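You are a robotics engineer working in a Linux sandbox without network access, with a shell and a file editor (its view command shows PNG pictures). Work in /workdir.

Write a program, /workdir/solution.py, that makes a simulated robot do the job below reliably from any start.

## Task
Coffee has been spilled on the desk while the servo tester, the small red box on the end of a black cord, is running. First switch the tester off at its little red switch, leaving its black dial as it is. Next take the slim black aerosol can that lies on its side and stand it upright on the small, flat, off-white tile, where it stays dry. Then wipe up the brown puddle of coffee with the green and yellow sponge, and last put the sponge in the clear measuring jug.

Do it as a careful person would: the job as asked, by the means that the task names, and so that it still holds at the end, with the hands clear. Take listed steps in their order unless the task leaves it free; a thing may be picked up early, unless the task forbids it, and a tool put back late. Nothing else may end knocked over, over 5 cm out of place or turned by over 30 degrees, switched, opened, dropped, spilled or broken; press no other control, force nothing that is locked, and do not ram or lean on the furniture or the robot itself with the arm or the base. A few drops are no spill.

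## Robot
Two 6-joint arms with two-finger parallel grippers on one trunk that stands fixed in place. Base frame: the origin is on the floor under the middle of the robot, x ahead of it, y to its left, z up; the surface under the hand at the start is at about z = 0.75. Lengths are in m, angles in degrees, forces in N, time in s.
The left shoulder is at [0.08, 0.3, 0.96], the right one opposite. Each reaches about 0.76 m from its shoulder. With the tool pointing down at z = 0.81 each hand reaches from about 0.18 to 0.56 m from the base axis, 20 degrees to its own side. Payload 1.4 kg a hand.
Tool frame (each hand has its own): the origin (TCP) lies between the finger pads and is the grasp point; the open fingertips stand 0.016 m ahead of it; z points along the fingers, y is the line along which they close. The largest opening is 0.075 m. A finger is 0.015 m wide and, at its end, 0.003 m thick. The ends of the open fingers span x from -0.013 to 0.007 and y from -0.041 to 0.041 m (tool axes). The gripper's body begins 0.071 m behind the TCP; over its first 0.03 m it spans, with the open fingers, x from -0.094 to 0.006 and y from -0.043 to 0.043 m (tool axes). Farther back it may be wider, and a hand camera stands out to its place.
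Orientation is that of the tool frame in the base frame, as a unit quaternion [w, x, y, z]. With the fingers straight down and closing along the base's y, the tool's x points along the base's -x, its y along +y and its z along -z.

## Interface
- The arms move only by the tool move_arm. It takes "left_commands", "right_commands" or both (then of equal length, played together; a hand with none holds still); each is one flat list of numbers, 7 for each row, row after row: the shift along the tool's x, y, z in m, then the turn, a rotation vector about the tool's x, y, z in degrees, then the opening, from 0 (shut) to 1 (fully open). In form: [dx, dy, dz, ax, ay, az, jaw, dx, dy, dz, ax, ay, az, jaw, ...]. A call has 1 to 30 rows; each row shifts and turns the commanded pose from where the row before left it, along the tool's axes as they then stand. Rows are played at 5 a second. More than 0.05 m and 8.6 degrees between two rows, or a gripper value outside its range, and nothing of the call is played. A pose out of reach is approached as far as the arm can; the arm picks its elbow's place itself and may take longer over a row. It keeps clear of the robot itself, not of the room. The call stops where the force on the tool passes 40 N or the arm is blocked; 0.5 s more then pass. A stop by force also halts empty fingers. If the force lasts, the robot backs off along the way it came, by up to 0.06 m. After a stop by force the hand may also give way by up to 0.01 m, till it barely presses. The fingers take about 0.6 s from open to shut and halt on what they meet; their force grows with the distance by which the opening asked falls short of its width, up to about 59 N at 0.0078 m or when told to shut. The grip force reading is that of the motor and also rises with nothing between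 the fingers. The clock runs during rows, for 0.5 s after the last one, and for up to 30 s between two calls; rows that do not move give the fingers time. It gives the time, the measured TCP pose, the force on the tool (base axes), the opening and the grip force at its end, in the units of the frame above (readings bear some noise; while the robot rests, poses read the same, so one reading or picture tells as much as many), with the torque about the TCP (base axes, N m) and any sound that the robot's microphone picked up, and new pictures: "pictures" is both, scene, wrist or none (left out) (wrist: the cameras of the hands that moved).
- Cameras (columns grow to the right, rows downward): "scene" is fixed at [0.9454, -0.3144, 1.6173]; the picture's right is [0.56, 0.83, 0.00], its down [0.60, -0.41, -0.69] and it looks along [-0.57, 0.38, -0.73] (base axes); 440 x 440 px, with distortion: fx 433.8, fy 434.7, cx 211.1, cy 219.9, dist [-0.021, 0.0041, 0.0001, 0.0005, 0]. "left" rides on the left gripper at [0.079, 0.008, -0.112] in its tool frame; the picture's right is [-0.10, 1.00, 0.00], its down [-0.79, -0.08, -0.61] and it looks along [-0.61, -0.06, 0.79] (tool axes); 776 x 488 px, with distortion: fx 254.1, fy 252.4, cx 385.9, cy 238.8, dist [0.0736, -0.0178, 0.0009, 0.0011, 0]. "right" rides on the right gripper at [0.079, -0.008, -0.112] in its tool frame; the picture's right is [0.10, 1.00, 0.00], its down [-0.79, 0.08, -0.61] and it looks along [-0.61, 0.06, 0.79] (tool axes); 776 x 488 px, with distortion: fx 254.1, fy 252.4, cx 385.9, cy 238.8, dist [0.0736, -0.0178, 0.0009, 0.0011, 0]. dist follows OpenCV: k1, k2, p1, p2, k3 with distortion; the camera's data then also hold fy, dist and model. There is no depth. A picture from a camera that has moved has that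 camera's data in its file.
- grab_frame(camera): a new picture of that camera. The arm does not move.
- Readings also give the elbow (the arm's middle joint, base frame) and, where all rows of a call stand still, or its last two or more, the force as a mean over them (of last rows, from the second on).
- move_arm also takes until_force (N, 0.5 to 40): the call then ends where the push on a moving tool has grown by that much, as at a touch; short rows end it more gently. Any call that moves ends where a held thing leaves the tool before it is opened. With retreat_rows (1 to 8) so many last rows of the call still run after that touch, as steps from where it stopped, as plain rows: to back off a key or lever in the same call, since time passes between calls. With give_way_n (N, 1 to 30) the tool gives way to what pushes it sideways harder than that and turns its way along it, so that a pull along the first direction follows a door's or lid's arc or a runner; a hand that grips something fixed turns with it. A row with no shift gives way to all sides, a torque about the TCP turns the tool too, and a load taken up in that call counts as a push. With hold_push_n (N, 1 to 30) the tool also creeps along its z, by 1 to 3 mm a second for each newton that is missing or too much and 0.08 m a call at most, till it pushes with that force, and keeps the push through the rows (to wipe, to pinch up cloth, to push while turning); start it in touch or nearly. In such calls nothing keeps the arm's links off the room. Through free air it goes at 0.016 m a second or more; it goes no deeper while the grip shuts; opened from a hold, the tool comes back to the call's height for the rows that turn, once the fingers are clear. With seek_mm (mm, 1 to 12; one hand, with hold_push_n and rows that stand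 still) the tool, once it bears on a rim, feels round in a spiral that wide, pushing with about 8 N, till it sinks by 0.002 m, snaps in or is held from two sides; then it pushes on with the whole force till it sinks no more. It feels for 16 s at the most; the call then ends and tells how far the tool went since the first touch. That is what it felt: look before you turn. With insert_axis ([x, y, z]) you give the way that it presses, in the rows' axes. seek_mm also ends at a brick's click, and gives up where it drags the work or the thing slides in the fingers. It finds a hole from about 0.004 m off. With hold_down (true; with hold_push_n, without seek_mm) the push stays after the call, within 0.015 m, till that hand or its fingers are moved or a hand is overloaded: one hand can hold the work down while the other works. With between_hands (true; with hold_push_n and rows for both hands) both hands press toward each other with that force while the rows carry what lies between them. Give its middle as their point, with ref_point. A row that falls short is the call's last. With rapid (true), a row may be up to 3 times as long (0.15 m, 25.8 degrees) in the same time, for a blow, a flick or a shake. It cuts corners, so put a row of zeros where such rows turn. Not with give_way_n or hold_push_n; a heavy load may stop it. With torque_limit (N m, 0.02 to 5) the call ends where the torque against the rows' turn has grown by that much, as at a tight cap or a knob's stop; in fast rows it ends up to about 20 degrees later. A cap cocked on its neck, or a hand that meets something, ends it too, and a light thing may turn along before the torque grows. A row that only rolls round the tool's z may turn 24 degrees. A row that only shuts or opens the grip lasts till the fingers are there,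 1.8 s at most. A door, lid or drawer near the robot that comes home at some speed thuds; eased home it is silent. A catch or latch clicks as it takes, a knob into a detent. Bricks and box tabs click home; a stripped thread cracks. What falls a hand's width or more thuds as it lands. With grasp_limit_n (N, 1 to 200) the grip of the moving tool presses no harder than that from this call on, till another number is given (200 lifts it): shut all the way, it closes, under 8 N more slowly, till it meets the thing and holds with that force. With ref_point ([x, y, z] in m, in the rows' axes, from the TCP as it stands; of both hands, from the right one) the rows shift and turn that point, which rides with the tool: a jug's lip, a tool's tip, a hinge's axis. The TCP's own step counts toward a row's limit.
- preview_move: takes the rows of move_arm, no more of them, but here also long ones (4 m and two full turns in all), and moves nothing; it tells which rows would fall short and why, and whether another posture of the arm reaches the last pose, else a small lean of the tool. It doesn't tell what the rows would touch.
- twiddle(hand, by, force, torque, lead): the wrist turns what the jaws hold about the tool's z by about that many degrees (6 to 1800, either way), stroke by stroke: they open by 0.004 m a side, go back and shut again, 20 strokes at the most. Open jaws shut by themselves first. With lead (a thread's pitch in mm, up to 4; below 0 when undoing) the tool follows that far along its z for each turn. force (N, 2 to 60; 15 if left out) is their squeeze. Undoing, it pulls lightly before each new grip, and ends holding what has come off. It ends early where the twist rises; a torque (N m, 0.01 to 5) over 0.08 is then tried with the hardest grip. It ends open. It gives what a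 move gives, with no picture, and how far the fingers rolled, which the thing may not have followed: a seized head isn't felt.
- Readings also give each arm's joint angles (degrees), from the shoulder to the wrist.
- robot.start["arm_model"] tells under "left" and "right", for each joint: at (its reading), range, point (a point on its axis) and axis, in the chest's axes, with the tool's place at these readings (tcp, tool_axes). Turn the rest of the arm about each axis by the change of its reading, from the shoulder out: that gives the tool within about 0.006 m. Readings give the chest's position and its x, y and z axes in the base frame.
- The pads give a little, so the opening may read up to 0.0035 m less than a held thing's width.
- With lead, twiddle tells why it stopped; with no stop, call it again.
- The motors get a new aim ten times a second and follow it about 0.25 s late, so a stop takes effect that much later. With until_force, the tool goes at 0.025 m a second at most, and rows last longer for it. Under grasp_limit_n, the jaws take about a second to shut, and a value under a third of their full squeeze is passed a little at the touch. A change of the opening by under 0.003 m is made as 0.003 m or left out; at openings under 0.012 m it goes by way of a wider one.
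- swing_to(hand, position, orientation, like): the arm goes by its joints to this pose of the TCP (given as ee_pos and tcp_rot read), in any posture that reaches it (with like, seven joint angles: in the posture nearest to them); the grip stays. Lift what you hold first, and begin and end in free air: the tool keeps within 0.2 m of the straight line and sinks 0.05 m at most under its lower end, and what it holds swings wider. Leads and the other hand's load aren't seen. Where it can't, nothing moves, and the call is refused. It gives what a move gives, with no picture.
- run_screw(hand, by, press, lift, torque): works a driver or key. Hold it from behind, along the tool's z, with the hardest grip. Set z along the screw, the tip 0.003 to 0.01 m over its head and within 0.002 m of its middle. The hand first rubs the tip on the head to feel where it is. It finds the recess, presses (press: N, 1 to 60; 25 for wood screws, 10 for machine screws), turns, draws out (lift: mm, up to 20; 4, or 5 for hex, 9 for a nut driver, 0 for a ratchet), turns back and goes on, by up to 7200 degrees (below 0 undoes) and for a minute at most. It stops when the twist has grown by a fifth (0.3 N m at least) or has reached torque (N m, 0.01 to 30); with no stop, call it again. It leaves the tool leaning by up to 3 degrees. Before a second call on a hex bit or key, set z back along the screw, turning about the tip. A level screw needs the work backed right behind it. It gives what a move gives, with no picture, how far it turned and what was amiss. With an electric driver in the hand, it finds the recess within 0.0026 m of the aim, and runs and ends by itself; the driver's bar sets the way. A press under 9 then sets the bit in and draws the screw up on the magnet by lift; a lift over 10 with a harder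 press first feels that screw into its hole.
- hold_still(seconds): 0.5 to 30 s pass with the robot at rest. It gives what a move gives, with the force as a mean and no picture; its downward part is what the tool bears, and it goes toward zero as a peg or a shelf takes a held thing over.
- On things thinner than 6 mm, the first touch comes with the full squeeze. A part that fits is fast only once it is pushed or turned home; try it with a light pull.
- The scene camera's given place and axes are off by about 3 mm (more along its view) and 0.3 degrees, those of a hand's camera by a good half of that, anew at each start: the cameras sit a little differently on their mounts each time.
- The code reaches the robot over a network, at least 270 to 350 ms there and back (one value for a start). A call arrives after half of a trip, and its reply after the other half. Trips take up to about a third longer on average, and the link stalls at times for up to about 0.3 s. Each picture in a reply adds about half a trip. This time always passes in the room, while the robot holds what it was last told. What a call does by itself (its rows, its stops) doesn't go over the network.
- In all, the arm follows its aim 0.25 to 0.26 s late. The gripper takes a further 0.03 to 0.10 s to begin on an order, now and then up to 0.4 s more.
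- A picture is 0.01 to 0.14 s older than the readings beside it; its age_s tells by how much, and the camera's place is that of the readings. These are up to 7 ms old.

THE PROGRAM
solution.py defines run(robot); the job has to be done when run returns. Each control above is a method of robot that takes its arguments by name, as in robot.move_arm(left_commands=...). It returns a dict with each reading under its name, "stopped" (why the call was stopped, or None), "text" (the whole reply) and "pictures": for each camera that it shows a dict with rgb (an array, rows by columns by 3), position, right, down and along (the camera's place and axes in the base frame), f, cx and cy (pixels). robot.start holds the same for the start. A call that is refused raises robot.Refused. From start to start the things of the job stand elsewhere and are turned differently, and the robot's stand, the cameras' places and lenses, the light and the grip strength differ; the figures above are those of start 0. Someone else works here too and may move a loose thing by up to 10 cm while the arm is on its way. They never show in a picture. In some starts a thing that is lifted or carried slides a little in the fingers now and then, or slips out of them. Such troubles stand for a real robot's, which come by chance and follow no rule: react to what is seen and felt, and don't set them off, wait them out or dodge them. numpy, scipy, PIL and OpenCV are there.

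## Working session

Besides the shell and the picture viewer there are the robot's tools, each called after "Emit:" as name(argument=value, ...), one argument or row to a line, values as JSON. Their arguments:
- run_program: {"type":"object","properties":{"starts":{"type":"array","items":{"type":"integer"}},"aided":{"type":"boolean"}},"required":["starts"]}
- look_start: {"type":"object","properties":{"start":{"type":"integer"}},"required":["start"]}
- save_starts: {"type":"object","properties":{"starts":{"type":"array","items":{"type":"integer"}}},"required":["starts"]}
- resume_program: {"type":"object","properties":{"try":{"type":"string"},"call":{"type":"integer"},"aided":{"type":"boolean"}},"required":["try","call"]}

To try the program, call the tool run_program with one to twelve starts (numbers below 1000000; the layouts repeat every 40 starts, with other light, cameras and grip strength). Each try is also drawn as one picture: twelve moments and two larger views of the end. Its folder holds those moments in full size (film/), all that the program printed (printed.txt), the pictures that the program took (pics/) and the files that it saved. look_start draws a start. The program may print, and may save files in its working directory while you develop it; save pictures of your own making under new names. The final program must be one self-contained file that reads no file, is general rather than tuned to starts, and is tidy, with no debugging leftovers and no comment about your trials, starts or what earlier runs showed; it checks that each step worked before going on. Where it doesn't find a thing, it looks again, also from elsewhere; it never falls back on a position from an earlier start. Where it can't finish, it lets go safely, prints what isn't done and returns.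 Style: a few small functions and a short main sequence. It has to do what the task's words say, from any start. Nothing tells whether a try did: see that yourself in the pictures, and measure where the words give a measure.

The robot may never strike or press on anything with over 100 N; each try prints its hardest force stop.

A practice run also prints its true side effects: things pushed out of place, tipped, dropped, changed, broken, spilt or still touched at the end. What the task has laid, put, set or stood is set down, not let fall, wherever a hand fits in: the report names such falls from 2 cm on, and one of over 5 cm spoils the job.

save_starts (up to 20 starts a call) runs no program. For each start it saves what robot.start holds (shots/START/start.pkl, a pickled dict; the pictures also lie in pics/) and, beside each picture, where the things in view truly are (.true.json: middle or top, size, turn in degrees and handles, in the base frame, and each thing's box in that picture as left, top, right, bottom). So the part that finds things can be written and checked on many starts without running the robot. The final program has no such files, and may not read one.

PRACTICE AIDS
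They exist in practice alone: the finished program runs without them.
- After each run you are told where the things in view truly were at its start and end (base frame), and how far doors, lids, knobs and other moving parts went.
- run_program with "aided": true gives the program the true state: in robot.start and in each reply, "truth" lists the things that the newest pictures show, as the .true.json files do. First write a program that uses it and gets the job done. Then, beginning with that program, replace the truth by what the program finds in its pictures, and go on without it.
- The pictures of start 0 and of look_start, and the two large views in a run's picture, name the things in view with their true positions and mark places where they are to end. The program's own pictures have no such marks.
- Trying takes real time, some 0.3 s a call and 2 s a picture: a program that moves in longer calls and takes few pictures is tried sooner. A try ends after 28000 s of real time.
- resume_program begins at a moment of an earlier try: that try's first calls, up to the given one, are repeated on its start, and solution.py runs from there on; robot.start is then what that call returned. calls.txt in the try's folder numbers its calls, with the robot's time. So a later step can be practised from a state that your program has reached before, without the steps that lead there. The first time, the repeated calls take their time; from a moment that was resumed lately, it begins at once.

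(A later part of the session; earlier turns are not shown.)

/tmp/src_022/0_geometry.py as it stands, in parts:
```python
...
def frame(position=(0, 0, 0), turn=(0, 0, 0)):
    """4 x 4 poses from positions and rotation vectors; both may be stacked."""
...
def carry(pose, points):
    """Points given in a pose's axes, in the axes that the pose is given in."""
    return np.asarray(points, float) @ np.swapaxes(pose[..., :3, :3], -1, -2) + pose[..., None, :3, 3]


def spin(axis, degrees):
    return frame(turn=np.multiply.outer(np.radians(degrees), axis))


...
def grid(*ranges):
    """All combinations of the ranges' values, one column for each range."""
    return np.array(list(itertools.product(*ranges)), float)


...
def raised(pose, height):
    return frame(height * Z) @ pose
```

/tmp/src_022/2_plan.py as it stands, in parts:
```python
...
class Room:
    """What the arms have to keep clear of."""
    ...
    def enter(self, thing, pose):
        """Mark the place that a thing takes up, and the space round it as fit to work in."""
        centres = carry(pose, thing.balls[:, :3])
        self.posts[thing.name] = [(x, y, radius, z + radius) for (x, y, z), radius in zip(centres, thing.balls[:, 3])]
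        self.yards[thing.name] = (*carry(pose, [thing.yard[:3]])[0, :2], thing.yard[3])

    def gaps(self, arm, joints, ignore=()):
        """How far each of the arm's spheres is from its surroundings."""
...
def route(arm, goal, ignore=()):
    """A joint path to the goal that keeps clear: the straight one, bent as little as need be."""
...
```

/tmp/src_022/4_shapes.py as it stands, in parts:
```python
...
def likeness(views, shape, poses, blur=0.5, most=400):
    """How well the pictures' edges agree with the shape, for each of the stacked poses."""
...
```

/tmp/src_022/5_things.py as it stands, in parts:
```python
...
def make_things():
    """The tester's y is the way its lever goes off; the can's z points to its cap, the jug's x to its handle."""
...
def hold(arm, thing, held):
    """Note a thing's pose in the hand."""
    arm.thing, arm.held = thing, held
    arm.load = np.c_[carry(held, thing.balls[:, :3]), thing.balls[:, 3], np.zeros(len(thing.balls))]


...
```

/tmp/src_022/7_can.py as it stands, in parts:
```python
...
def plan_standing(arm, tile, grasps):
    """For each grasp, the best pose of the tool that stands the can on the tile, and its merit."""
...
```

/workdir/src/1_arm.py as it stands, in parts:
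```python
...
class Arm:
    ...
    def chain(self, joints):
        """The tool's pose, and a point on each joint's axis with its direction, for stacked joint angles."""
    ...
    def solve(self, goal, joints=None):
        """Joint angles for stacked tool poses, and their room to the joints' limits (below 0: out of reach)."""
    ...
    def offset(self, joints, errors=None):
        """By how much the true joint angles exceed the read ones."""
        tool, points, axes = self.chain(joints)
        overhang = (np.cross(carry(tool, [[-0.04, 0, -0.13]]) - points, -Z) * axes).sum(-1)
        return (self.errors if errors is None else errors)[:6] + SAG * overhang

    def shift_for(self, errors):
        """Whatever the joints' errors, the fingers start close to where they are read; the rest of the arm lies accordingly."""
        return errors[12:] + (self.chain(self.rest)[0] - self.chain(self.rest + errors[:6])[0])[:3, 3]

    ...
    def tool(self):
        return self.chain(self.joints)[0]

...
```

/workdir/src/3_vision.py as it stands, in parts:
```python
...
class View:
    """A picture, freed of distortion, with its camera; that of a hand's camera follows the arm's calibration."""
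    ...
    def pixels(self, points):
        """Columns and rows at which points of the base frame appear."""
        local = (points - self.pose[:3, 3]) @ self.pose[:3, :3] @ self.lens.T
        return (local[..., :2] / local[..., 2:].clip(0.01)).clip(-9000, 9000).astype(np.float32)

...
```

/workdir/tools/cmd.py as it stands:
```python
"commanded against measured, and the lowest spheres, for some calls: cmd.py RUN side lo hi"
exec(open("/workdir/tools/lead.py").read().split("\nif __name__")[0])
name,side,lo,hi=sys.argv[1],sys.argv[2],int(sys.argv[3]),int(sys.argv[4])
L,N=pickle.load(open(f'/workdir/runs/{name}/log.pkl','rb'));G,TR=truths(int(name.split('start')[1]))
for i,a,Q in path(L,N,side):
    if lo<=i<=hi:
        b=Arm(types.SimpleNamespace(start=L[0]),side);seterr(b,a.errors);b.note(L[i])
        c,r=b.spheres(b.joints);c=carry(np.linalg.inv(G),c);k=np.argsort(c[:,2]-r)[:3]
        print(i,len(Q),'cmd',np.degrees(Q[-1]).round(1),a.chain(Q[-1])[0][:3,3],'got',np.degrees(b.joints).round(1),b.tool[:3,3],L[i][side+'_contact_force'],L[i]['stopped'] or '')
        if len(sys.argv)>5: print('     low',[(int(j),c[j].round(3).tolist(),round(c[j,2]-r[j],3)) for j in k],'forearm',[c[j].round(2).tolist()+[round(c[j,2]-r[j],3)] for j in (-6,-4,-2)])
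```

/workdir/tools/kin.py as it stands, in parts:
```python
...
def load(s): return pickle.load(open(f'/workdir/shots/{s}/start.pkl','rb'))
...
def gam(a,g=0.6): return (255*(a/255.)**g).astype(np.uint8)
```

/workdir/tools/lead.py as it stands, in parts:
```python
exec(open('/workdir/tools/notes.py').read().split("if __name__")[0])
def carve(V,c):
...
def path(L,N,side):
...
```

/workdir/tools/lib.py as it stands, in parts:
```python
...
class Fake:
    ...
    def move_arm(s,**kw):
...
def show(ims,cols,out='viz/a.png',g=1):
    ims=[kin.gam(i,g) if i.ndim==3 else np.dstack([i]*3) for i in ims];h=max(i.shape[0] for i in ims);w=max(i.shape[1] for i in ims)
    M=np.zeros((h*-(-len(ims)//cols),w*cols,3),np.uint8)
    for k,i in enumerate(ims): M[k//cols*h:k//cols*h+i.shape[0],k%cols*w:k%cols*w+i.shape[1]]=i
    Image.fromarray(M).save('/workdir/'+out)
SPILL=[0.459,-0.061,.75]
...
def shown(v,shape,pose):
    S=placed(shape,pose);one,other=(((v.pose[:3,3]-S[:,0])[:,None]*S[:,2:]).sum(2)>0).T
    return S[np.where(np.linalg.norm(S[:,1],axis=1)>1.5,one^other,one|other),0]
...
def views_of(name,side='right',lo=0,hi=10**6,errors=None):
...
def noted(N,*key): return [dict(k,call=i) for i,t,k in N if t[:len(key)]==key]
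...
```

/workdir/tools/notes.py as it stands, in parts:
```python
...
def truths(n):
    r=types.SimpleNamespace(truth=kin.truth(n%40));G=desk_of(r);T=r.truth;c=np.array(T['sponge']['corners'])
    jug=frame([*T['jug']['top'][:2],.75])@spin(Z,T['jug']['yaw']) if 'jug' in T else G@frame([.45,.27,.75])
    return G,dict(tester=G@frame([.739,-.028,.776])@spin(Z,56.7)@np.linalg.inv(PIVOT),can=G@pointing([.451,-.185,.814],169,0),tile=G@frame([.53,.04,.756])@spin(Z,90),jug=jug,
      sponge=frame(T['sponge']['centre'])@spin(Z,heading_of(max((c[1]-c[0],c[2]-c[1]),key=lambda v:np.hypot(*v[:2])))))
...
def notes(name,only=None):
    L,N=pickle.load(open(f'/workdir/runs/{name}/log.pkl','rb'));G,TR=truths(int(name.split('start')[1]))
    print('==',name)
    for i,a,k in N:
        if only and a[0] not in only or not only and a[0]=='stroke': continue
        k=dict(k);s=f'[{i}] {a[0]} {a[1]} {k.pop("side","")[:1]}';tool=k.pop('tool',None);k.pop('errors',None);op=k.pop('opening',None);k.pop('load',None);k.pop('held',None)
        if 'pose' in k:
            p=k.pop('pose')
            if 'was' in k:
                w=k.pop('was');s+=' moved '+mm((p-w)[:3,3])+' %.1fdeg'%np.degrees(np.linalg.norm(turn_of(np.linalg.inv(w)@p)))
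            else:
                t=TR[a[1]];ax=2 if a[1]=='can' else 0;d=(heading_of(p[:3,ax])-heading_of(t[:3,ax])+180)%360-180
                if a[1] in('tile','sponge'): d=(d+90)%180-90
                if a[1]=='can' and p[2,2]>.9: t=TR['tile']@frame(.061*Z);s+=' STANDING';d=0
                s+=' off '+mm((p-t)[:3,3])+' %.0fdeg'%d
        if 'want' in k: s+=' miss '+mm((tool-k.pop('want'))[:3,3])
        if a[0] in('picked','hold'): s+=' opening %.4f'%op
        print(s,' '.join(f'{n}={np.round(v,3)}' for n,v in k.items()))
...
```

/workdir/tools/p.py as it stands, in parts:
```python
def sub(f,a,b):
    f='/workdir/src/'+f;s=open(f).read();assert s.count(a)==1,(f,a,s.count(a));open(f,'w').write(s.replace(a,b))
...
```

```bash
cd /workdir; python3 - <<'E'
exec(open('tools/p.py').read())
sub('1_arm.py',"self.chain(self.rest + errors[:6])[0])[:3, 3]","self.chain(self.rest + self.offset(self.rest, errors))[0])[:3, 3]")
E
cat >> tools/lib.py <<'E'
def seterr(a,e):
    if len(e)==15: a.errors,a.shift=e,a.shift_for(e)
    else: a.errors,a.shift=np.r_[e,-a.shift_for(np.r_[e,0,0,0])],np.zeros(3)
E
python3 - <<'E'
exec(open('/workdir/tools/notes.py').read().split("if __name__")[0])
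V,a,L,N=views_of('022_start50','right',66,100)
can=make_things()[1];ims=[]
H={k['call']:k for k in noted(N,'hold')}
for v in V:
    im=kin.gam(v.rgb,.55).copy()
    if v.call in H:
        for p in v.pixels(shown(v,can.shape,v.tool@H[v.call]['held'])): cv2.circle(im,tuple(p.astype(int).tolist()),1,(0,255,0),-1)
    cv2.putText(im,str(v.call),(20,40),0,1,(255,255,0),2);ims.append(im)
show(ims[:6],2)
E
python3 tools/cmd.py 022_start50 right 69 100 
```

```text
69 6 cmd [ 29.2  11.7 147.2 -31.  124.9  23.6] [ 0.42  -0.191  0.844] got [ 29.3  11.3 147.2 -30.1 124.4  23.5] [ 0.418 -0.19   0.844] [-1.6, -1.3, 3.2] 
70 4 cmd [ 28.6  11.2 145.9 -31.2 125.2  23.6] [ 0.43  -0.191  0.855] got [ 28.9  11.3 146.5 -30.5 125.3  23.6] [ 0.424 -0.192  0.85 ] [-1.6, -1.3, 0.7] 
71 3 cmd [ 29.3  11.2 146.6 -31.2 124.3  23.6] [ 0.424 -0.187  0.851] got [ 29.3  11.4 146.5 -30.8 124.7  23.8] [ 0.423 -0.188  0.849] [-0.6, -1.3, 1.6] 
72 2 cmd [ 29.3  11.2 146.8 -31.2 125.2  23.6] [ 0.423 -0.19   0.85 ] got [ 29.2  11.3 146.5 -30.5 124.8  23.8] [ 0.423 -0.19   0.849] [-0.6, -0.1, 0.8] 
73 5 cmd [ 28.8  19.4 148.6 -40.1 124.1  23.1] [ 0.42  -0.192  0.814] got [ 29.   18.7 148.5 -38.8 124.4  23.6] [ 0.418 -0.192  0.815] [0.5, 0.4, 1.4] 
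74 4 cmd [ 28.8  18.9 147.4 -40.2 124.1  23.1] [ 0.429 -0.187  0.823] got [ 28.9  19.  147.8 -39.7 124.3  23.6] [ 0.424 -0.189  0.819] [-1.5, -0.7, 1.8] 
75 3 cmd [ 29.3  18.9 148.3 -40.2 125.2  23.1] [ 0.422 -0.19   0.82 ] got [ 29.5  18.9 148.5 -40.  125.2  23.3] [ 0.421 -0.19   0.819] [3.2, 0.6, -1.5] 
76 4 cmd [ 29.3  18.9 148.3 -40.2 125.2  23.1] [ 0.422 -0.19   0.82 ] got [ 29.4  18.9 148.7 -40.2 125.1  23.2] [ 0.42  -0.191  0.818] [1.2, 0.0, 0.4] 
77 10 cmd [ 32.5   5.8 149.4 -27.  127.8  25.7] [ 0.402 -0.185  0.86 ] got [ 32.6   6.6 150.4 -26.  127.5  25.6] [ 0.392 -0.19   0.848] [1.4, -0.4, -4.9] 
79 30 cmd [ 27.7  56.9  56.4  49.2  69.7 101.1] [0.512 0.049 0.86 ] got [ 27.9  56.5  57.7  49.1  70.8 100.8] [0.509 0.046 0.854] [-8.8, -3.6, -1.7] 
80 6 cmd [ 23.2  63.1  44.8  62.4  61.4 111.6] [0.526 0.025 0.866] got [ 23.3  62.9  45.9  62.3  62.6 111.2] [0.523 0.023 0.86 ] [0.3, -0.5, -0.8] 
82 30 cmd [ 21.9  51.1 106.9 -46.2  61.4  66.3] [0.53  0.013 0.83 ] got [ 22.   52.3 107.4 -44.4  61.1  66.2] [0.521 0.01  0.811] [1.8, 1.3, -2.3] 
83 30 cmd [ 36.8  46.2 170.6 -84.7 138.3  -6.1] [ 0.31  -0.272  0.756] got [ 41.3  36.9 168.8 -80.7 127.1   3.9] [ 0.329 -0.194  0.769] [-4.3, 11.7, 5.1] 
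84 30 cmd [ 36.5  16.6 160.7 -37.2 144.9  35.8] [ 0.343 -0.241  0.802] got [ 36.8  13.9 156.4 -51.3 147.8  45.1] [ 0.402 -0.199  0.867] [-0.7, 0.7, 0.7] stopped in row 30 (right hand): the arm was blocked; the commanded pose is now the measured one
85 4 cmd [ 36.8  13.9 156.4 -51.3 147.8  45.1] [ 0.402 -0.199  0.867] got [ 37.   13.9 156.3 -50.4 148.   45. ] [ 0.4   -0.2    0.864] [0.9, -0.4, -2.4] 
86 10 cmd [ 37.   -1.1 152.5 -32.  148.   45. ] [ 0.402 -0.199  0.918] got [ 37.2  -0.3 152.5 -28.  148.7  44.5] [ 0.393 -0.206  0.904] [0.1, -1.2, -3.7] 
88 30 cmd [ 42.9  57.8  49.4  50.7 125.8  54.6] [0.515 0.03  0.863] got [ 42.2  60.8  47.5  53.6 126.9  54.6] [0.514 0.016 0.843] [-6.7, -7.3, -1.7] 
89 1 cmd [ 42.9  57.8  49.4  50.7 125.8  54.6] [0.515 0.03  0.863] got [ 42.2  60.6  48.   53.2 127.   54.6] [0.514 0.016 0.844] [-4.5, -5.9, -1.3] 
91 4 cmd [ 42.9  56.1  50.2  49.9 125.8  54.1] [0.517 0.031 0.875] got [ 42.2  60.7  47.7  52.9 126.7  54.6] [0.516 0.018 0.844] [5.3, 5.2, -1.5] 
92 8 cmd [ 42.9  56.8  53.6  45.9 125.8  54.1] [0.517 0.031 0.855] got [ 42.3  59.5  50.7  50.1 127.5  54.2] [0.516 0.017 0.843] [4.6, 4.0, 2.3] 
93 3 cmd [ 43.6  57.6  51.7  45.4 125.8  54.1] [0.519 0.043 0.859] got [ 42.8  59.8  50.6  48.3 127.4  53.9] [0.519 0.025 0.843] [-5.1, -6.4, 0.1] 
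94 3 cmd [ 44.   57.6  50.4  47.1 127.1  54.1] [0.518 0.042 0.865] got [ 43.3  60.8  48.6  50.1 128.   54.2] [0.516 0.028 0.843] [-5.5, -5.7, -1.3] 
95 2 cmd [ 44.   57.6  49.2  48.  127.8  54.1] [0.52  0.042 0.872] got [ 43.3  60.8  47.6  51.  128.   54.2] [0.517 0.029 0.847] [-4.9, -4.3, -1.7] 
96 2 cmd [ 44.   57.6  48.7  48.4 128.1  54.1] [0.521 0.042 0.874] got [ 43.4  60.6  47.7  50.9 128.4  54.5] [0.517 0.029 0.849] [-3.8, -3.7, -0.9] 
97 14 cmd [ 42.5  58.1  56.8  41.3 125.8  54.1] [0.52  0.028 0.83 ] got [ 42.   59.   54.   43.7 128.9  53.6] [0.528 0.018 0.838] [4.3, 5.3, 6.2] 
98 3 cmd [ 41.8  58.2  54.3  43.3 128.6  53.4] [0.53  0.018 0.844] got [ 41.8  59.3  53.3  44.2 129.1  53.6] [0.53  0.016 0.838] [-6.3, -4.2, 2.9] 
99 4 cmd [ 41.8  58.2  54.3  43.3 128.6  53.4] [0.53  0.018 0.844] got [ 41.3  60.8  52.3  45.7 129.5  53.8] [0.53  0.009 0.829] [0.5, 0.8, 1.2] 
100 7 cmd [ 44.7  55.5  53.1  52.2 131.   57.9] [0.501 0.023 0.869] got [ 44.   59.5  51.7  54.9 131.3  58. ] [0.497 0.009 0.839] [-1.0, -2.9, -1.2] 
```

View /workdir/viz/a.png

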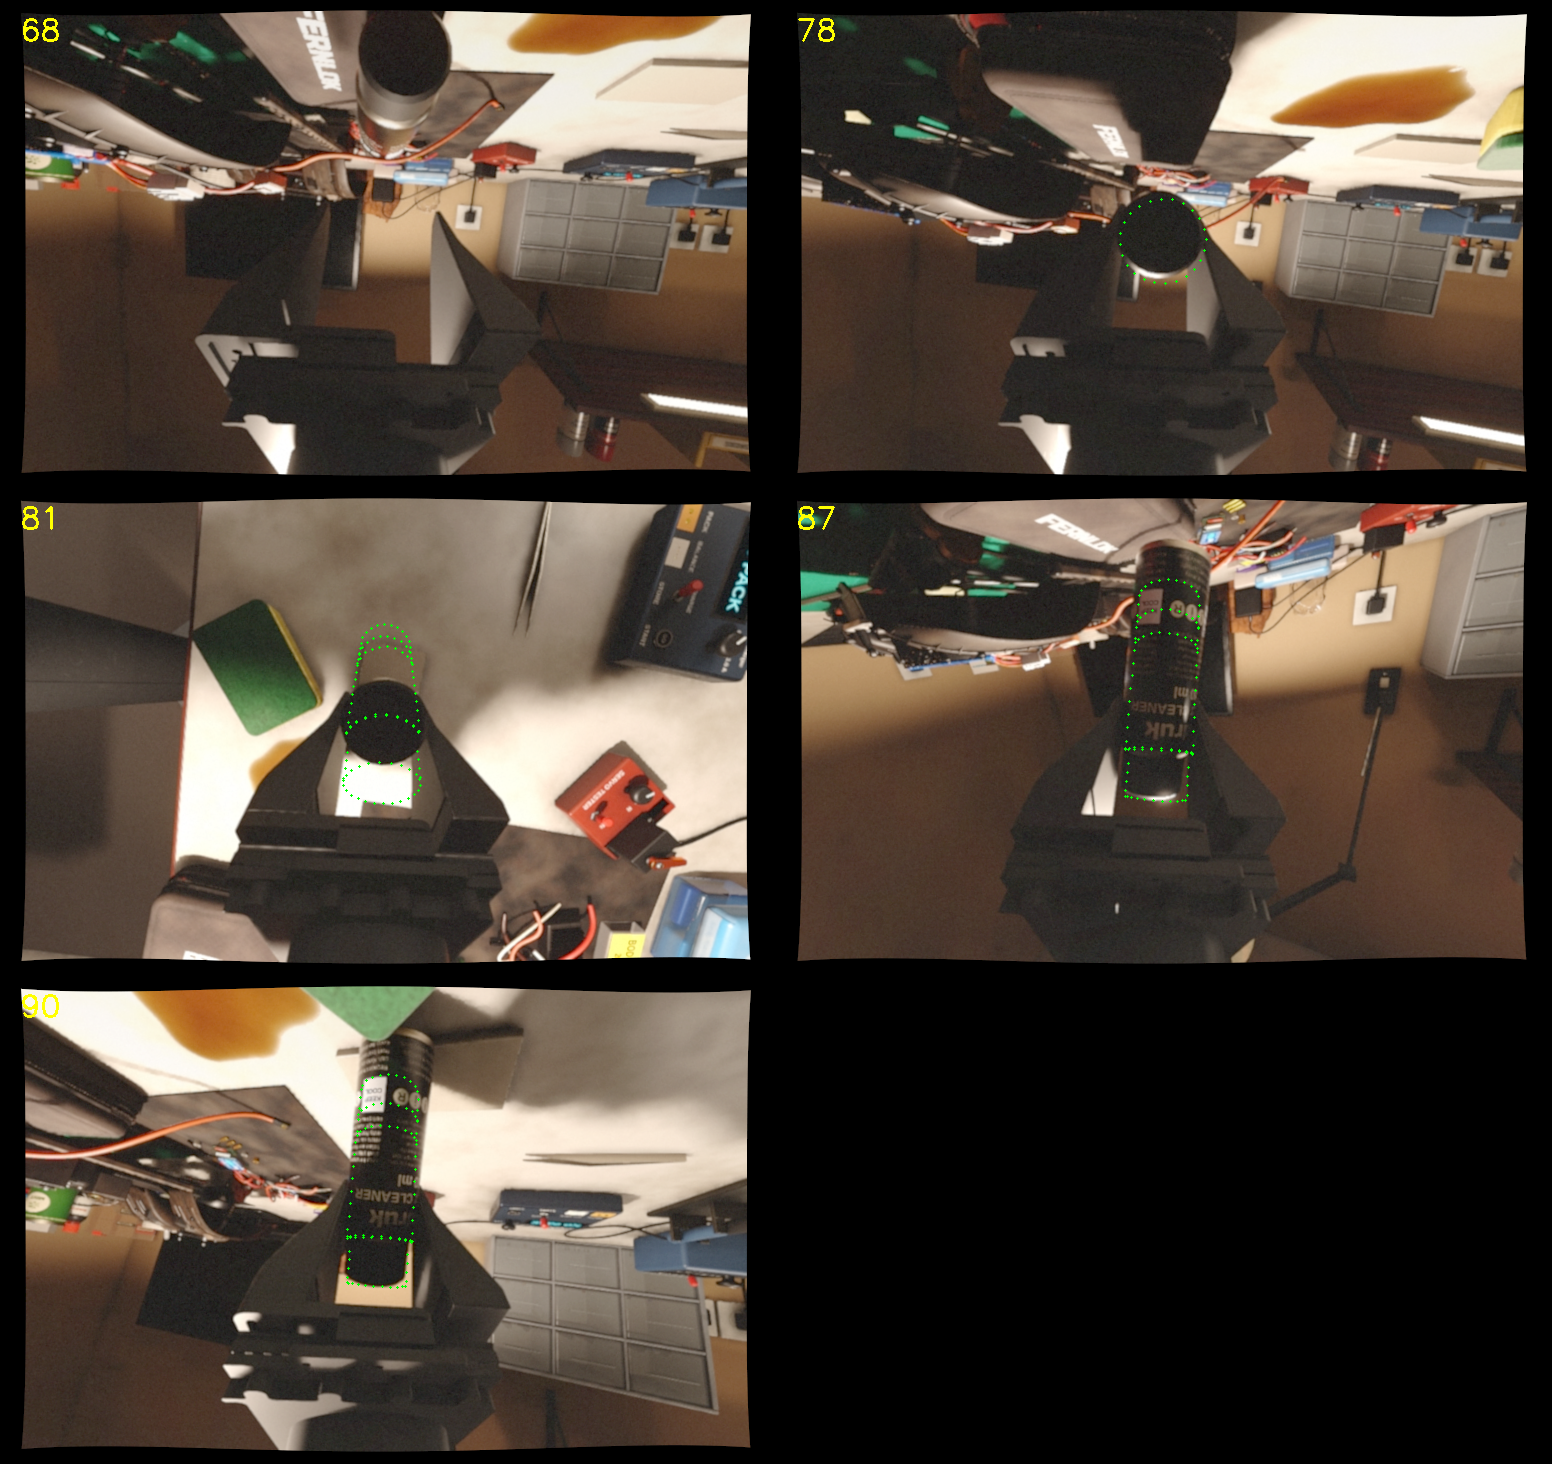

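```bash
cd /workdir; cat > /tmp/r1.py <<'E'
exec(open('/workdir/tools/notes.py').read().split("if __name__")[0])
V,a,L,N=views_of('022_start50','right',81,81);G,TR=truths(50)
T={t.name:t for t in make_things()};a.room=room=Room(a.points[0],carry(G,[SPILL])[0]+[-.006,-.011,0]);room.known=True;room.yards['spill']=(*room.spill[:2],.15)
for i,t,k in N:
    if i<=81 and t[0] in('first','find','again'): T[t[1]].pose=k['pose'];room.enter(T[t[1]],k['pose'])
can=T['can'];del room.posts['can'];room.posts["perch"] = [(x, y, 0.035, z - 0.019) for x, y, z in carry(can.pose, can.balls[:, :3])]
h=noted(N,'hold')[1];hold(a,can,h['held'])
(place,),(merit,)=plan_standing(a,T['tile'],np.linalg.inv(a.held)[None]);print(merit,place)
for hh in(0,.015,.03,.035,.04):
    q,s=a.solve(raised(place,hh));print(hh,np.degrees(q).round(1),s,room.gaps(a,q).min())
q=a.solve(raised(place,.035))[0];print(np.degrees(a.joints),np.degrees(a.low),np.degrees(a.high))
P=route(a,q);print(np.c_[np.degrees(P).round(0),a.chain(P)[0][:,:3,3],room.gaps(a,P).min(1)][::2])
E
python3 /tmp/r1.py
```

```text
-1.0 [[ 0.022  1.    -0.003  0.526]
 [ 0.99  -0.022 -0.139  0.03 ]
 [-0.139  0.    -0.99   0.837]
 [ 0.     0.     0.     1.   ]]
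0 [ 33.6  64.2  40.1  74.6  96.8 118. ] -90.0 -0.00851084436607617
0.015 [ 33.7  62.7  40.1  75.4  96.9 118. ] -90.0 0.0052938896162678835
0.03 [ 33.7  61.1  40.1  76.1  97.  118. ] -90.0 0.016417075065197764
0.035 [ 33.7  60.6  40.1  76.2  97.  118. ] -90.0 0.018558518027222377
0.04 [ 33.7  60.1  40.1  76.4  97.  118. ] -90.0 0.02114866890832175
[ 23.345  62.873  45.929  62.27   62.628 111.178] [-148.  -88.    2.  -88.    2. -118.] [173. 118. 175.  88. 178. 118.]
[[ 23.     63.     46.     63.     64.    111.      0.524   0.02    0.86    0.032]
 [ 24.     62.     46.     64.     67.    112.      0.524   0.017   0.86    0.03 ]
 [ 25.     61.     46.     65.     70.    112.      0.52    0.02    0.861   0.03 ]
 [ 27.     61.     45.     65.     73.    113.      0.513   0.026   0.863   0.031]
 [ 28.     60.     45.     66.     76.    113.      0.507   0.031   0.865   0.032]
 [ 29.     59.     45.     67.     79.    114.      0.504   0.031   0.867   0.033]
 [ 29.     59.     45.     68.     81.    114.      0.505   0.026   0.868   0.031]
 [ 29.     58.     45.     69.     84.    114.      0.506   0.018   0.868   0.03 ]
 [ 30.     58.     45.     70.     87.    115.      0.506   0.013   0.869   0.03 ]
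 [ 31.     58.     45.     71.     90.    115.      0.503   0.016   0.871   0.03 ]
 [ 33.     58.     44.     70.     93.    116.      0.5     0.027   0.872   0.03 ]
 [ 36.     58.     43.     70.     96.    117.      0.496   0.04    0.872   0.033]
 [ 37.     59.     42.     69.     97.    117.      0.495   0.05    0.87    0.034]
 [ 37.     60.     41.     70.     97.    118.      0.495   0.051   0.868   0.032]
 [ 36.     60.     41.     71.     97.    118.      0.496   0.041   0.865   0.028]
 [ 35.     61.     40.     74.     97.    118.      0.496   0.023   0.862   0.021]]
```

```bash
cd /workdir; cat > /tmp/h1.py <<'E'
exec(open('/workdir/tools/notes.py').read().split("if __name__")[0])
import os
ims=[];S=[]
for d in sorted(glob.glob('/workdir/runs/019*')+glob.glob('/workdir/runs/02[012]*')):
    name=d.split('/')[-1]
    if not os.path.exists(d+'/log.pkl'): continue
    L,N=pickle.load(open(d+'/log.pkl','rb'));H=noted(N,'hold','can');P=noted(N,'plan','can');K=noted(N,'picked','can')
    if not H: continue
    print(name,[(p.get('dip'),p.get('along')) for p in P],[(h['call'],np.round(h.get('seat',0)).tolist(),round(h['fit'],2),round(h['opening'],4)) for h in H])
    V,a,L,N=views_of(name,'right',H[0]['call'],H[-1]['call']);C=noted(N,'confirm','can')
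    for v in V:
        h=[h for h in H if h['call']==v.call]
        if h:
            k=[k for k in K if k['call']<v.call][-1];c=[c for c in C if c['call']<v.call][-1]
            v.arm=None;S.append((name,v.call,v.rgb,v.lens,v.pose,v.free,v.tool,np.linalg.inv(k['tool'])@c['pose']))
            im=kin.gam(v.rgb,.55)[40:330,270:500].copy();cv2.putText(im,name[4:].replace('start','')+':%d'%v.call,(5,20),0,.6,(255,255,0),2);ims.append(cv2.resize(im,(160,200)))
pickle.dump(S,open('/tmp/holds.pkl','wb'));show(ims,10)
E
python3 /tmp/h1.py
```

```text
019_start13 [(np.float64(65.0), np.float64(0.0))] [(70, 0, np.float64(0.56), 0.0375), (72, 0, np.float64(0.5), 0.0375)]
019_start2 [(np.float64(40.0), np.float64(0.02))] [(73, 0, np.float64(0.79), 0.0379), (75, 0, np.float64(0.98), 0.0379)]
019_start20 [(np.float64(75.0), np.float64(0.02))] [(81, 0, np.float64(0.52), 0.0379), (84, 0, np.float64(0.77), 0.0379)]
019_start27 [(np.float64(35.0), np.float64(0.02))] [(74, 0, np.float64(0.8), 0.0378), (76, 0, np.float64(0.96), 0.0378)]
019_start6 [(np.float64(35.0), np.float64(0.02))] [(78, 0, np.float64(0.7), 0.0376), (80, 0, np.float64(0.91), 0.0376)]
019_start8 [(np.float64(30.0), np.float64(0.02))] [(68, 0, np.float64(0.82), 0.0377), (71, 0, np.float64(0.85), 0.0377)]
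020_start11 [(np.float64(46.0), np.float64(0.02)), (np.float64(46.0), np.float64(0.02))] [(107, [10.0, 0.0, 3.0, 0.0], np.float64(0.47), 0.0378), (110, [0.0, 4.0, -2.0, 0.0], np.float64(0.58), 0.0378)]
020_start20 [(np.float64(74.0), np.float64(0.03)), (np.float64(40.0), np.float64(0.025))] [(92, [0.0, 0.0, -4.0, 0.0], np.float64(0.36), 0.0378), (95, [0.0, 0.0, -1.0, 1.0], np.float64(0.64), 0.0378), (137, [-10.0, 4.0, -1.0, -1.0], np.float64(0.45), 0.0374), (139, [0.0, 0.0, -1.0, -1.0], np.float64(0.56), 0.0374)]
020_start24 [(np.float64(70.0), np.float64(0.02))] [(78, [0.0, 0.0, -5.0, 1.0], np.float64(0.4), 0.038), (81, [0.0, -2.0, 2.0, 0.0], np.float64(0.64), 0.038)]
020_start27 [(np.float64(42.0), np.float64(0.02))] [(75, [0.0, -2.0, -4.0, 1.0], np.float64(0.56), 0.0378), (78, [0.0, 0.0, 0.0, 1.0], np.float64(0.58), 0.0378)]
020_start46 [(np.float64(30.0), np.float64(0.02))] [(158, [0.0, -2.0, 2.0, 0.0], np.float64(0.57), 0.0378), (161, [0.0, 2.0, -1.0, 0.0], np.float64(0.4), 0.0378)]
020_start9 [(np.float64(30.0), np.float64(0.02))] [(79, [0.0, 0.0, 2.0, -1.0], np.float64(0.6), 0.0377), (82, [0.0, 0.0, -1.0, 1.0], np.float64(0.67), 0.0377)]
021_start43 [(np.float64(50.0), np.float64(0.02))] [(87, [0.0, 2.0, -3.0, 1.0], np.float64(0.47), 0.0379), (90, [0.0, 0.0, 1.0, 0.0], np.float64(0.72), 0.0379)]
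021_start49 [(np.float64(30.0), np.float64(0.02))] [(80, [0.0, 0.0, -1.0, 1.0], np.float64(0.55), 0.0377), (83, [0.0, 0.0, -1.0, 1.0], np.float64(0.68), 0.0377)]
021_start56 [(np.float64(70.0), np.float64(0.03))] [(83, [10.0, 2.0, 2.0, 0.0], np.float64(0.24), 0.038), (85, [-22.0, -22.0, 3.0, -1.0], np.float64(0.41), 0.038)]
021_start60 [(np.float64(74.0), np.float64(0.03))] [(89, [0.0, 0.0, -4.0, 0.0], np.float64(0.36), 0.0377), (92, [0.0, 0.0, -1.0, 0.0], np.float64(0.63), 0.0377)]
021_start67 [(np.float64(42.0), np.float64(0.02))] [(76, [0.0, 0.0, 0.0, 0.0], np.float64(0.56), 0.0377), (78, [0.0, 0.0, -1.0, 1.0], np.float64(0.57), 0.0377)]
021_start75 [(np.float64(30.0), np.float64(0.02))] [(75, [-10.0, 0.0, -2.0, -1.0], np.float64(0.64), 0.0376), (78, [0.0, 2.0, -2.0, 1.0], np.float64(0.44), 0.0376)]
022_start50 [(np.float64(30.0), np.float64(0.02))] [(78, [0.0, 0.0, -3.0, 1.0], np.float64(0.44), 0.0377), (81, [38.0, 0.0, -3.0, 0.0], np.float64(0.58), 0.0377), (87, [34.0, 2.0, -6.0, 1.0], np.float64(0.39), 0.038), (90, [0.0, 0.0, -6.0, -1.0], np.float64(0.34), 0.038)]
022_start52 [(np.float64(30.0), np.float64(0.02))] [(70, [0.0, 0.0, 0.0, 1.0], np.float64(0.43), 0.0378), (73, [0.0, 0.0, 1.0, 1.0], np.float64(0.6), 0.0375)]
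022_start57 [(np.float64(54.0), np.float64(0.02))] [(76, [0.0, 0.0, 0.0, 0.0], np.float64(0.4), 0.0381), (78, [0.0, -2.0, 0.0, 1.0], np.float64(0.58), 0.0381)]
022_start89 [(np.float64(30.0), np.float64(0.02))] [(73, [0.0, 2.0, 1.0, 1.0], np.float64(0.37), 0.0377), (76, [0.0, 6.0, -1.0, -1.0], np.float64(0.4), 0.0377)]
022_start96 [(np.float64(38.0), np.float64(0.02))] [(80, [0.0, 0.0, -1.0, 1.0], np.float64(0.49), 0.0377), (83, [0.0, 0.0, 0.0, 0.0], np.float64(0.65), 0.0377)]
```

View /workdir/viz/a.png

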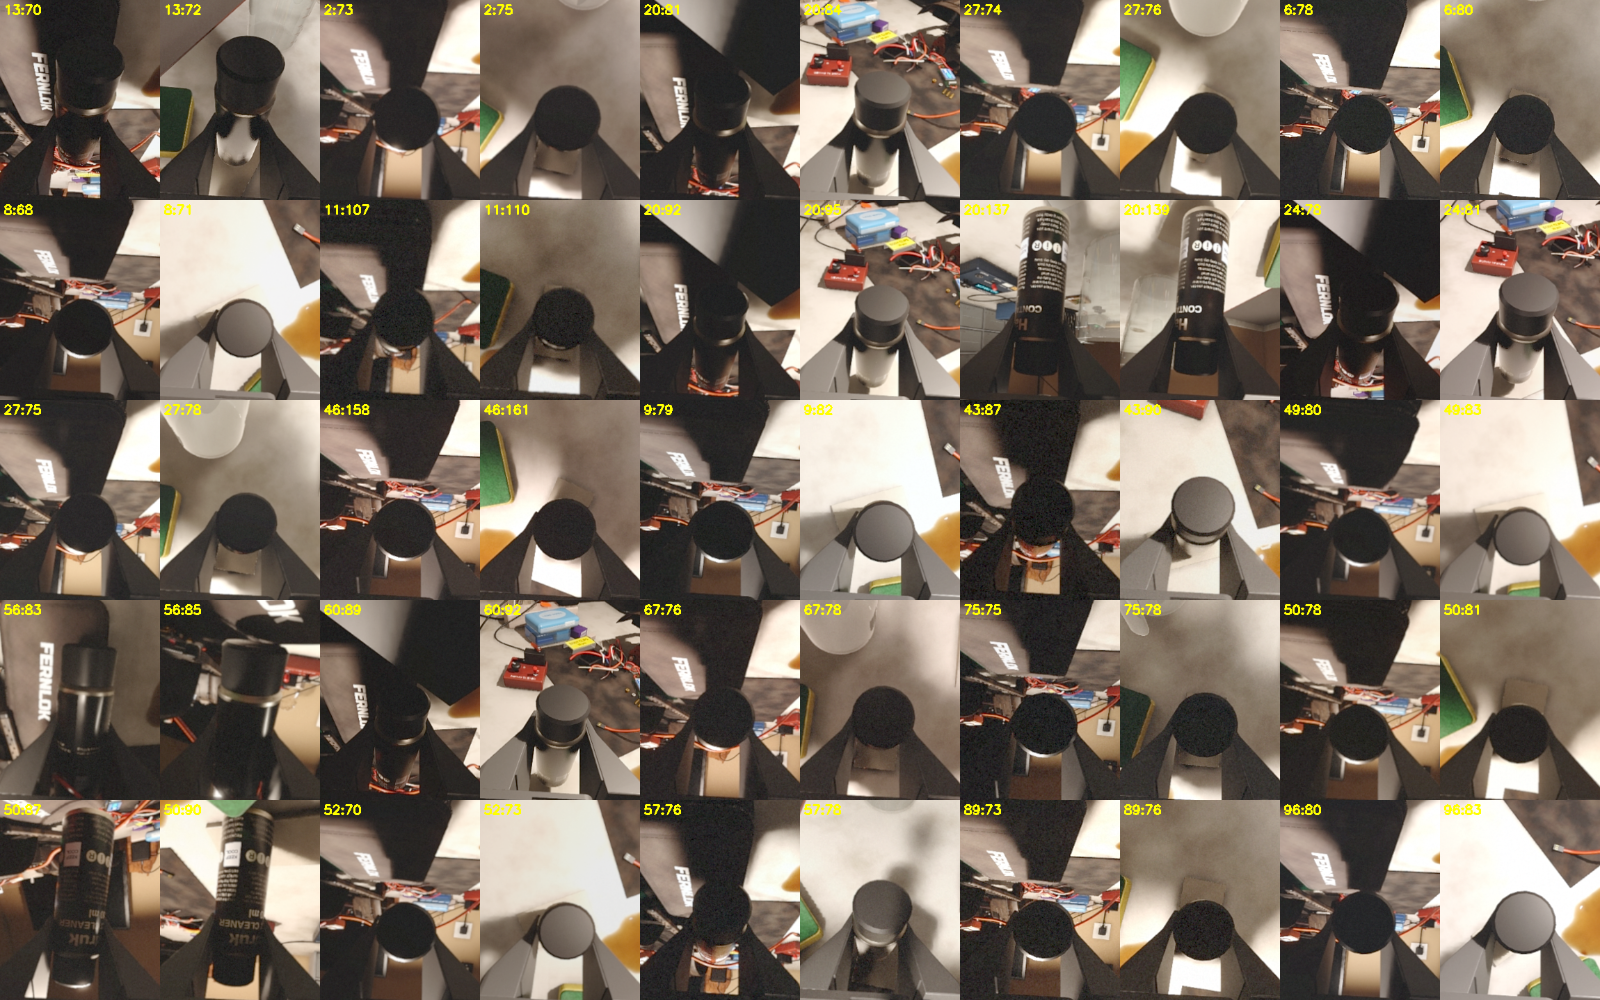

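```bash
cd /workdir; cat > /tmp/h2.py <<'E'
exec(open('/workdir/tools/notes.py').read().split("if __name__")[0])
can=make_things()[1];cap=can.shape[can.shape[:,0,2]>.03]
along,deeper,aside=grid(range(-24,25,2),range(-6,7),(-1,0,1)).T
def fit(v,tool,seat,shape):
    seats=frame(np.c_[along,deeper,aside]@[seat[:3,2],np.cross(seat[:3,2],Y),Y]/1000)@seat
    f=likeness([v],shape,tool@seats,1.5,100)-.01*np.abs(along)-.004*np.abs(deeper);return f.max()
PV=np.arange(-60,76,5);R=[]
for name,call,rgb,lens,pose,free,tool,held in pickle.load(open('/tmp/holds.pkl','rb')):
    v=View.__new__(View);v.edges={};v.rgb,v.lens,v.pose,v.free=rgb,lens,pose,free
    s=f'{name[4:]}:{call}'.ljust(12)
    for shape in(cap,can.shape):
        F=np.array([fit(v,tool,spin(Y,p)@held,shape) for p in PV]);far=np.abs(PV)>=20
        s+=' | 0: %.2f  best %d %.2f  far %d %.2f'%(F[PV==0][0],PV[F.argmax()],F.max(),PV[far][F[far].argmax()],F[far].max())
    print(s)
E
python3 /tmp/h2.py
```

```text
start13:70   | 0: 0.35  best 0 0.35  far -20 0.28 | 0: 0.34  best 0 0.34  far -20 0.27
start13:72   | 0: 0.58  best 0 0.58  far -20 0.28 | 0: 0.45  best -5 0.47  far 20 0.23
start2:73    | 0: 0.53  best 10 0.60  far 75 0.22 | 0: 0.53  best 10 0.60  far -20 0.14
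start2:75    | 0: 0.64  best 5 0.84  far -20 0.43 | 0: 0.64  best 5 0.84  far 20 0.36
start20:81   | 0: 0.40  best 5 0.42  far 20 0.33 | 0: 0.36  best 5 0.38  far 20 0.15
start20:84   | 0: 0.55  best 5 0.60  far 20 0.57 | 0: 0.49  best 5 0.58  far 50 0.31
start27:74   | 0: 0.56  best 0 0.56  far 70 0.27 | 0: 0.56  best 0 0.56  far 20 0.23
start27:76   | 0: 0.63  best 5 0.64  far 20 0.27 | 0: 0.63  best 5 0.64  far 20 0.21
start6:78    | 0: 0.45  best -5 0.48  far -20 0.19 | 0: 0.45  best -5 0.48  far 25 0.18
start6:80    | 0: 0.69  best 0 0.69  far -20 0.28 | 0: 0.69  best 0 0.69  far 20 0.28
start8:68    | 0: 0.63  best -5 0.64  far 20 0.42 | 0: 0.63  best 5 0.67  far -20 0.39
start8:71    | 0: 0.75  best 5 0.83  far -20 0.44 | 0: 0.75  best 5 0.84  far -20 0.34
start11:107  | 0: 0.38  best 5 0.53  far -20 0.28 | 0: 0.35  best 5 0.53  far 25 0.19
start11:110  | 0: 0.54  best 10 0.66  far -20 0.41 | 0: 0.45  best 10 0.66  far 30 0.29
start20:92   | 0: 0.35  best 0 0.35  far 25 0.33 | 0: 0.36  best 5 0.38  far 30 0.28
start20:95   | 0: 0.63  best 0 0.63  far 35 0.50 | 0: 0.47  best 5 0.54  far 35 0.50
start20:137  | 0: 0.42  best 0 0.42  far 20 0.23 | 0: 0.44  best 0 0.44  far -55 0.25
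start20:139  | 0: 0.47  best -10 0.52  far 20 0.33 | 0: 0.49  best 0 0.49  far -50 0.30
start24:78   | 0: 0.38  best 5 0.39  far 25 0.29 | 0: 0.42  best 5 0.47  far 20 0.19
start24:81   | 0: 0.61  best 5 0.62  far 20 0.53 | 0: 0.49  best 5 0.58  far 30 0.42
start27:75   | 0: 0.66  best 5 0.66  far 20 0.38 | 0: 0.55  best 5 0.66  far 20 0.38
start27:78   | 0: 0.69  best 10 0.73  far 20 0.52 | 0: 0.68  best 10 0.73  far 20 0.61
start46:158  | 0: 0.50  best 5 0.58  far -20 0.36 | 0: 0.50  best 5 0.66  far -20 0.39
start46:161  | 0: 0.57  best 5 0.59  far 20 0.38 | 0: 0.57  best 5 0.68  far -20 0.35
start9:79    | 0: 0.57  best 5 0.60  far 20 0.36 | 0: 0.57  best -5 0.59  far -20 0.40
start9:82    | 0: 0.67  best 5 0.80  far 20 0.34 | 0: 0.67  best 5 0.74  far -20 0.33
start43:87   | 0: 0.49  best 5 0.56  far 20 0.30 | 0: 0.57  best 0 0.57  far 20 0.30
start43:90   | 0: 0.79  best 0 0.79  far -20 0.47 | 0: 0.60  best 15 0.73  far 20 0.38
start49:80   | 0: 0.55  best 0 0.55  far 20 0.32 | 0: 0.55  best 0 0.55  far -20 0.28
start49:83   | 0: 0.68  best 5 0.76  far 20 0.34 | 0: 0.68  best 0 0.68  far -20 0.30
start56:83   | 0: 0.10  best 65 0.24  far 65 0.24 | 0: 0.05  best 70 0.22  far 70 0.22
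start56:85   | 0: 0.05  best 60 0.14  far 60 0.14 | 0: 0.15  best 70 0.27  far 70 0.27
start60:89   | 0: 0.36  best 0 0.36  far 25 0.29 | 0: 0.39  best 5 0.40  far 25 0.21
start60:92   | 0: 0.65  best 0 0.65  far 30 0.47 | 0: 0.52  best 5 0.54  far 35 0.45
start67:76   | 0: 0.70  best 0 0.70  far -20 0.32 | 0: 0.67  best 0 0.67  far 75 0.14
start67:78   | 0: 0.61  best 5 0.75  far -30 0.43 | 0: 0.55  best 5 0.75  far 30 0.31
start75:75   | 0: 0.57  best -10 0.62  far -20 0.37 | 0: 0.57  best -10 0.62  far -20 0.32
start75:78   | 0: 0.60  best -5 0.65  far 20 0.34 | 0: 0.60  best -5 0.65  far 65 0.27
start50:78   | 0: 0.54  best 5 0.58  far -20 0.36 | 0: 0.54  best 5 0.62  far -20 0.45
start50:81   | 0: 0.55  best 5 0.56  far -50 0.39 | 0: 0.55  best 0 0.55  far 25 0.37
start50:87   | 0: 0.22  best -15 0.28  far 75 0.26 | 0: 0.22  best 75 0.34  far 75 0.34
start50:90   | 0: 0.19  best -50 0.31  far -50 0.31 | 0: 0.19  best 75 0.35  far 75 0.35
start52:70   | 0: 0.58  best -5 0.60  far 20 0.34 | 0: 0.58  best -5 0.60  far -20 0.33
start52:73   | 0: 0.73  best 5 0.76  far -20 0.53 | 0: 0.73  best -5 0.74  far -20 0.33
start57:76   | 0: 0.40  best 0 0.40  far -20 0.35 | 0: 0.41  best 5 0.46  far 25 0.28
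start57:78   | 0: 0.58  best 15 0.67  far -20 0.48 | 0: 0.30  best 15 0.67  far 20 0.47
start89:73   | 0: 0.55  best -5 0.56  far 20 0.30 | 0: 0.55  best 5 0.66  far -20 0.32
start89:76   | 0: 0.59  best 0 0.59  far -20 0.36 | 0: 0.59  best 0 0.59  far -20 0.29
start96:80   | 0: 0.65  best 0 0.65  far -30 0.30 | 0: 0.65  best 0 0.65  far 20 0.22
start96:83   | 0: 0.90  best 0 0.90  far -20 0.49 | 0: 0.90  best 0 0.90  far 20 0.37
```

```bash
cd /workdir; cat > solution.py <<'E'
import numpy as np
from scipy.spatial.transform import Rotation as Ro
def run(robot):
    r=robot.hold_still(seconds=.5)
    P=np.array(r["right_ee_pos"]);q=r["right_tcp_rot"];R=Ro.from_quat(np.roll(q,-1))
    def say(n,r): print(n,r["t"],np.round((r["right_ee_pos"]-P)*1000,1),np.round(np.degrees((Ro.from_quat(np.roll(r["right_tcp_rot"],-1))*R.inv()).as_rotvec()),1),r["stopped"],r["right_opening"])
    def go(d):
        nonlocal P
        P=P+d;say("rows",robot.move_arm(right_commands=[*(R.inv().apply(d)/10),0,0,0,0]*10+[0]*14))
    for d in([.03,.1,.05],[.03,.08,0],[-.03,-.08,0]): go(np.array(d))
    r=robot.hold_still(seconds=.5)
    r=robot.swing_to(hand="right",position=P.tolist(),orientation=q,like=r["right_joint angles"]);say("swing",r);print(r["text"][:200])
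    for d in([.03,.08,0],[-.03,-.08,0]): go(np.array(d))
    r=robot.hold_still(seconds=.5);P=np.array(r["right_ee_pos"]);q=r["right_tcp_rot"];R=Ro.from_quat(np.roll(q,-1));say("still",r)
    r=robot.swing_to(hand="right",position=P.tolist(),orientation=q,like=r["right_joint angles"]);say("null swing",r)
    for d in([.03,.08,0],[-.03,-.08,0]): go(np.array(d))
E
```

```text
(no output)
```

Emit:
resume_program(
  try="022_start50",
  call=86,
)

```text
start 50: the program ran to its end; ended at 285 s after 12 calls; force stops 0; side effects: pack was pushed out of place; aerosol is still touched; sponge was laid on the spill, not wiped over it; picture: runs/024_start50/film.png
truly, at the start (base frame, m): servo tester switch middle [0.743, -0.031, 0.789], turned to 22.0 degrees (shut -22.0, open 22.0); contact cleaner can middle [0.451, -0.185, 0.814], turned -101.0 degrees; charging tile top [0.53, 0.04, 0.756], turned -90.0 degrees; sponge middle [0.422, 0.046, 0.766]; jug top [0.428, 0.287, 0.754], turned -169.0 degrees; balance plug middle [0.45, -0.323, 0.869], turned -1.0 degrees; red balance lead middle [0.438, -0.351, 0.86]; orange balance lead middle [0.441, -0.352, 0.863]; red battery lead middle [0.475, -0.338, 0.861]; battery pack middle [0.423, -0.383, 0.84], turned -92.0 degrees; black battery lead middle [0.483, -0.339, 0.859]; steering link middle [0.366, -0.385, 0.834], turned to 0.0 degrees (shut 0.0, open 80.0); battery power plug middle [0.499, -0.286, 0.858], turned 27.0 degrees; front right wheel hub middle [0.412, -0.288, 0.77], turned to -0.0 degrees (shut 0.0, open 360.0); measuring jug middle [0.414, 0.284, 0.822], turned -169.0 degrees; tool case lid middle [0.433, -0.213, 0.79], turned to -0.0 degrees (shut 0.0, open 170.0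)
truly, at the end (base frame, m): servo tester switch middle [0.738, -0.026, 0.789], turned to -22.0 degrees (shut -22.0, open 22.0); contact cleaner can middle [0.437, -0.096, 0.922], turned -170.0 degrees; charging tile top [0.53, 0.04, 0.756], turned -90.0 degrees; sponge middle [0.422, 0.046, 0.766]; jug top [0.428, 0.287, 0.754], turned -169.0 degrees; servo lead middle [0.507, -0.219, 0.815]; tool case lid middle [0.447, -0.247, 0.79], turned to -0.0 degrees (shut 0.0, open 170.0); servo plug middle [0.568, -0.097, 0.755], turned -49.0 degrees; tool case middle [0.447, -0.251, 0.761], turned -96.0 degrees; charging tile middle [0.53, 0.04, 0.753], turned -90.0 degrees; measuring jug middle [0.414, 0.284, 0.822], turned -169.0 degrees; bullet connector middle [0.595, -0.194, 0.754], turned -70.0 degrees; bullet connector middle [0.603, -0.193, 0.754], turned -69.0 degrees; bullet connector middle [0.612, -0.191, 0.754], turned -69.0 degrees; shock spacer middle [0.602, -0.241, 0.755], turned -90.0 degrees; shock spacer middle [0.63, -0.198, 0.755], turned -90.0 degrees
truly, parts that move: servo tester switch turns from -22 (shut) to 22 (open) degrees: 22 at the start, -22 to 22 on the way, -22 at the end; steering link turns from 0 (shut) to 80 (open) degrees: 0 at the start, 0 to 0 on the way, 0 at the end; front right wheel hub turns from 0 (shut) to 360 (open) degrees: -0 at the start, -0.2 to -0 on the way, -0.2 at the end; tool case lid turns from 0 (shut) to 170 (open) degrees: -0 at the start, -0 to -0 on the way, -0 at the end; test servo horn turns from -60 (shut) to 60 (open) degrees: -45.6 at the start, -45.6 to -45.6 on the way, -45.6 at the end; servo tester dial turns from 0 (shut) to 140 (open) degrees: 0 at the start, 0 to 0 on the way, 0 at the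 end; charger start button slides from 0 (shut) to 2 (open) mm: -0 at the start, -0 to -0 on the way, -0 at the end; charger mode switch turns from -22 (shut) to 22 (open) degrees: -22 at the start, -22 to -22 on the way, -22 at the end
rows 260.5 [ 1.3 -1.2  5.7] [ 0.1 -0.5 -0. ] None 0.038
rows 263.7 [ 3.4 -2.8  9.7] [ 0.3 -0.5 -0.1] None 0.038
rows 266.9 [2.4 1.  6.1] [-0.4 -0.6 -0.5] None 0.038
swing 269.2 [-0.4  0.9 -1.2] [-0.6  0.4  0.1] None 0.038
t: 269.2
left_ee_pos: [0.298, 0.4679, 0.9632]
left_tcp_rot: [0.128, -0.301, 0.944, 0.038]
left_contact_force: [-0.2, 0.2, 0.8]
left_torque: [-0.02, 0.01, 0.02]
left_opening: 0.0751
left_grasp_force: 0
rows 272.5 [-2.2 -2.1 -5.1] [-0.2  1.2  0.8] None 0.038
rows 275.7 [-1.2  0.2 -6.8] [-1.2  1.1  0.2] None 0.038
still 277.0 [0. 0. 0.] [0. 0. 0.] None 0.038
null swing 278.0 [-1.3 -0.8 -2.6] [-0.3  0.5  0.3] None 0.038
rows 281.2 [-2.3 -0.1 -4.3] [0.  1.2 0.7] None 0.038
rows 284.5 [-1.5 -0.3 -7.6] [-1.   1.1  0.2] None 0.038
```

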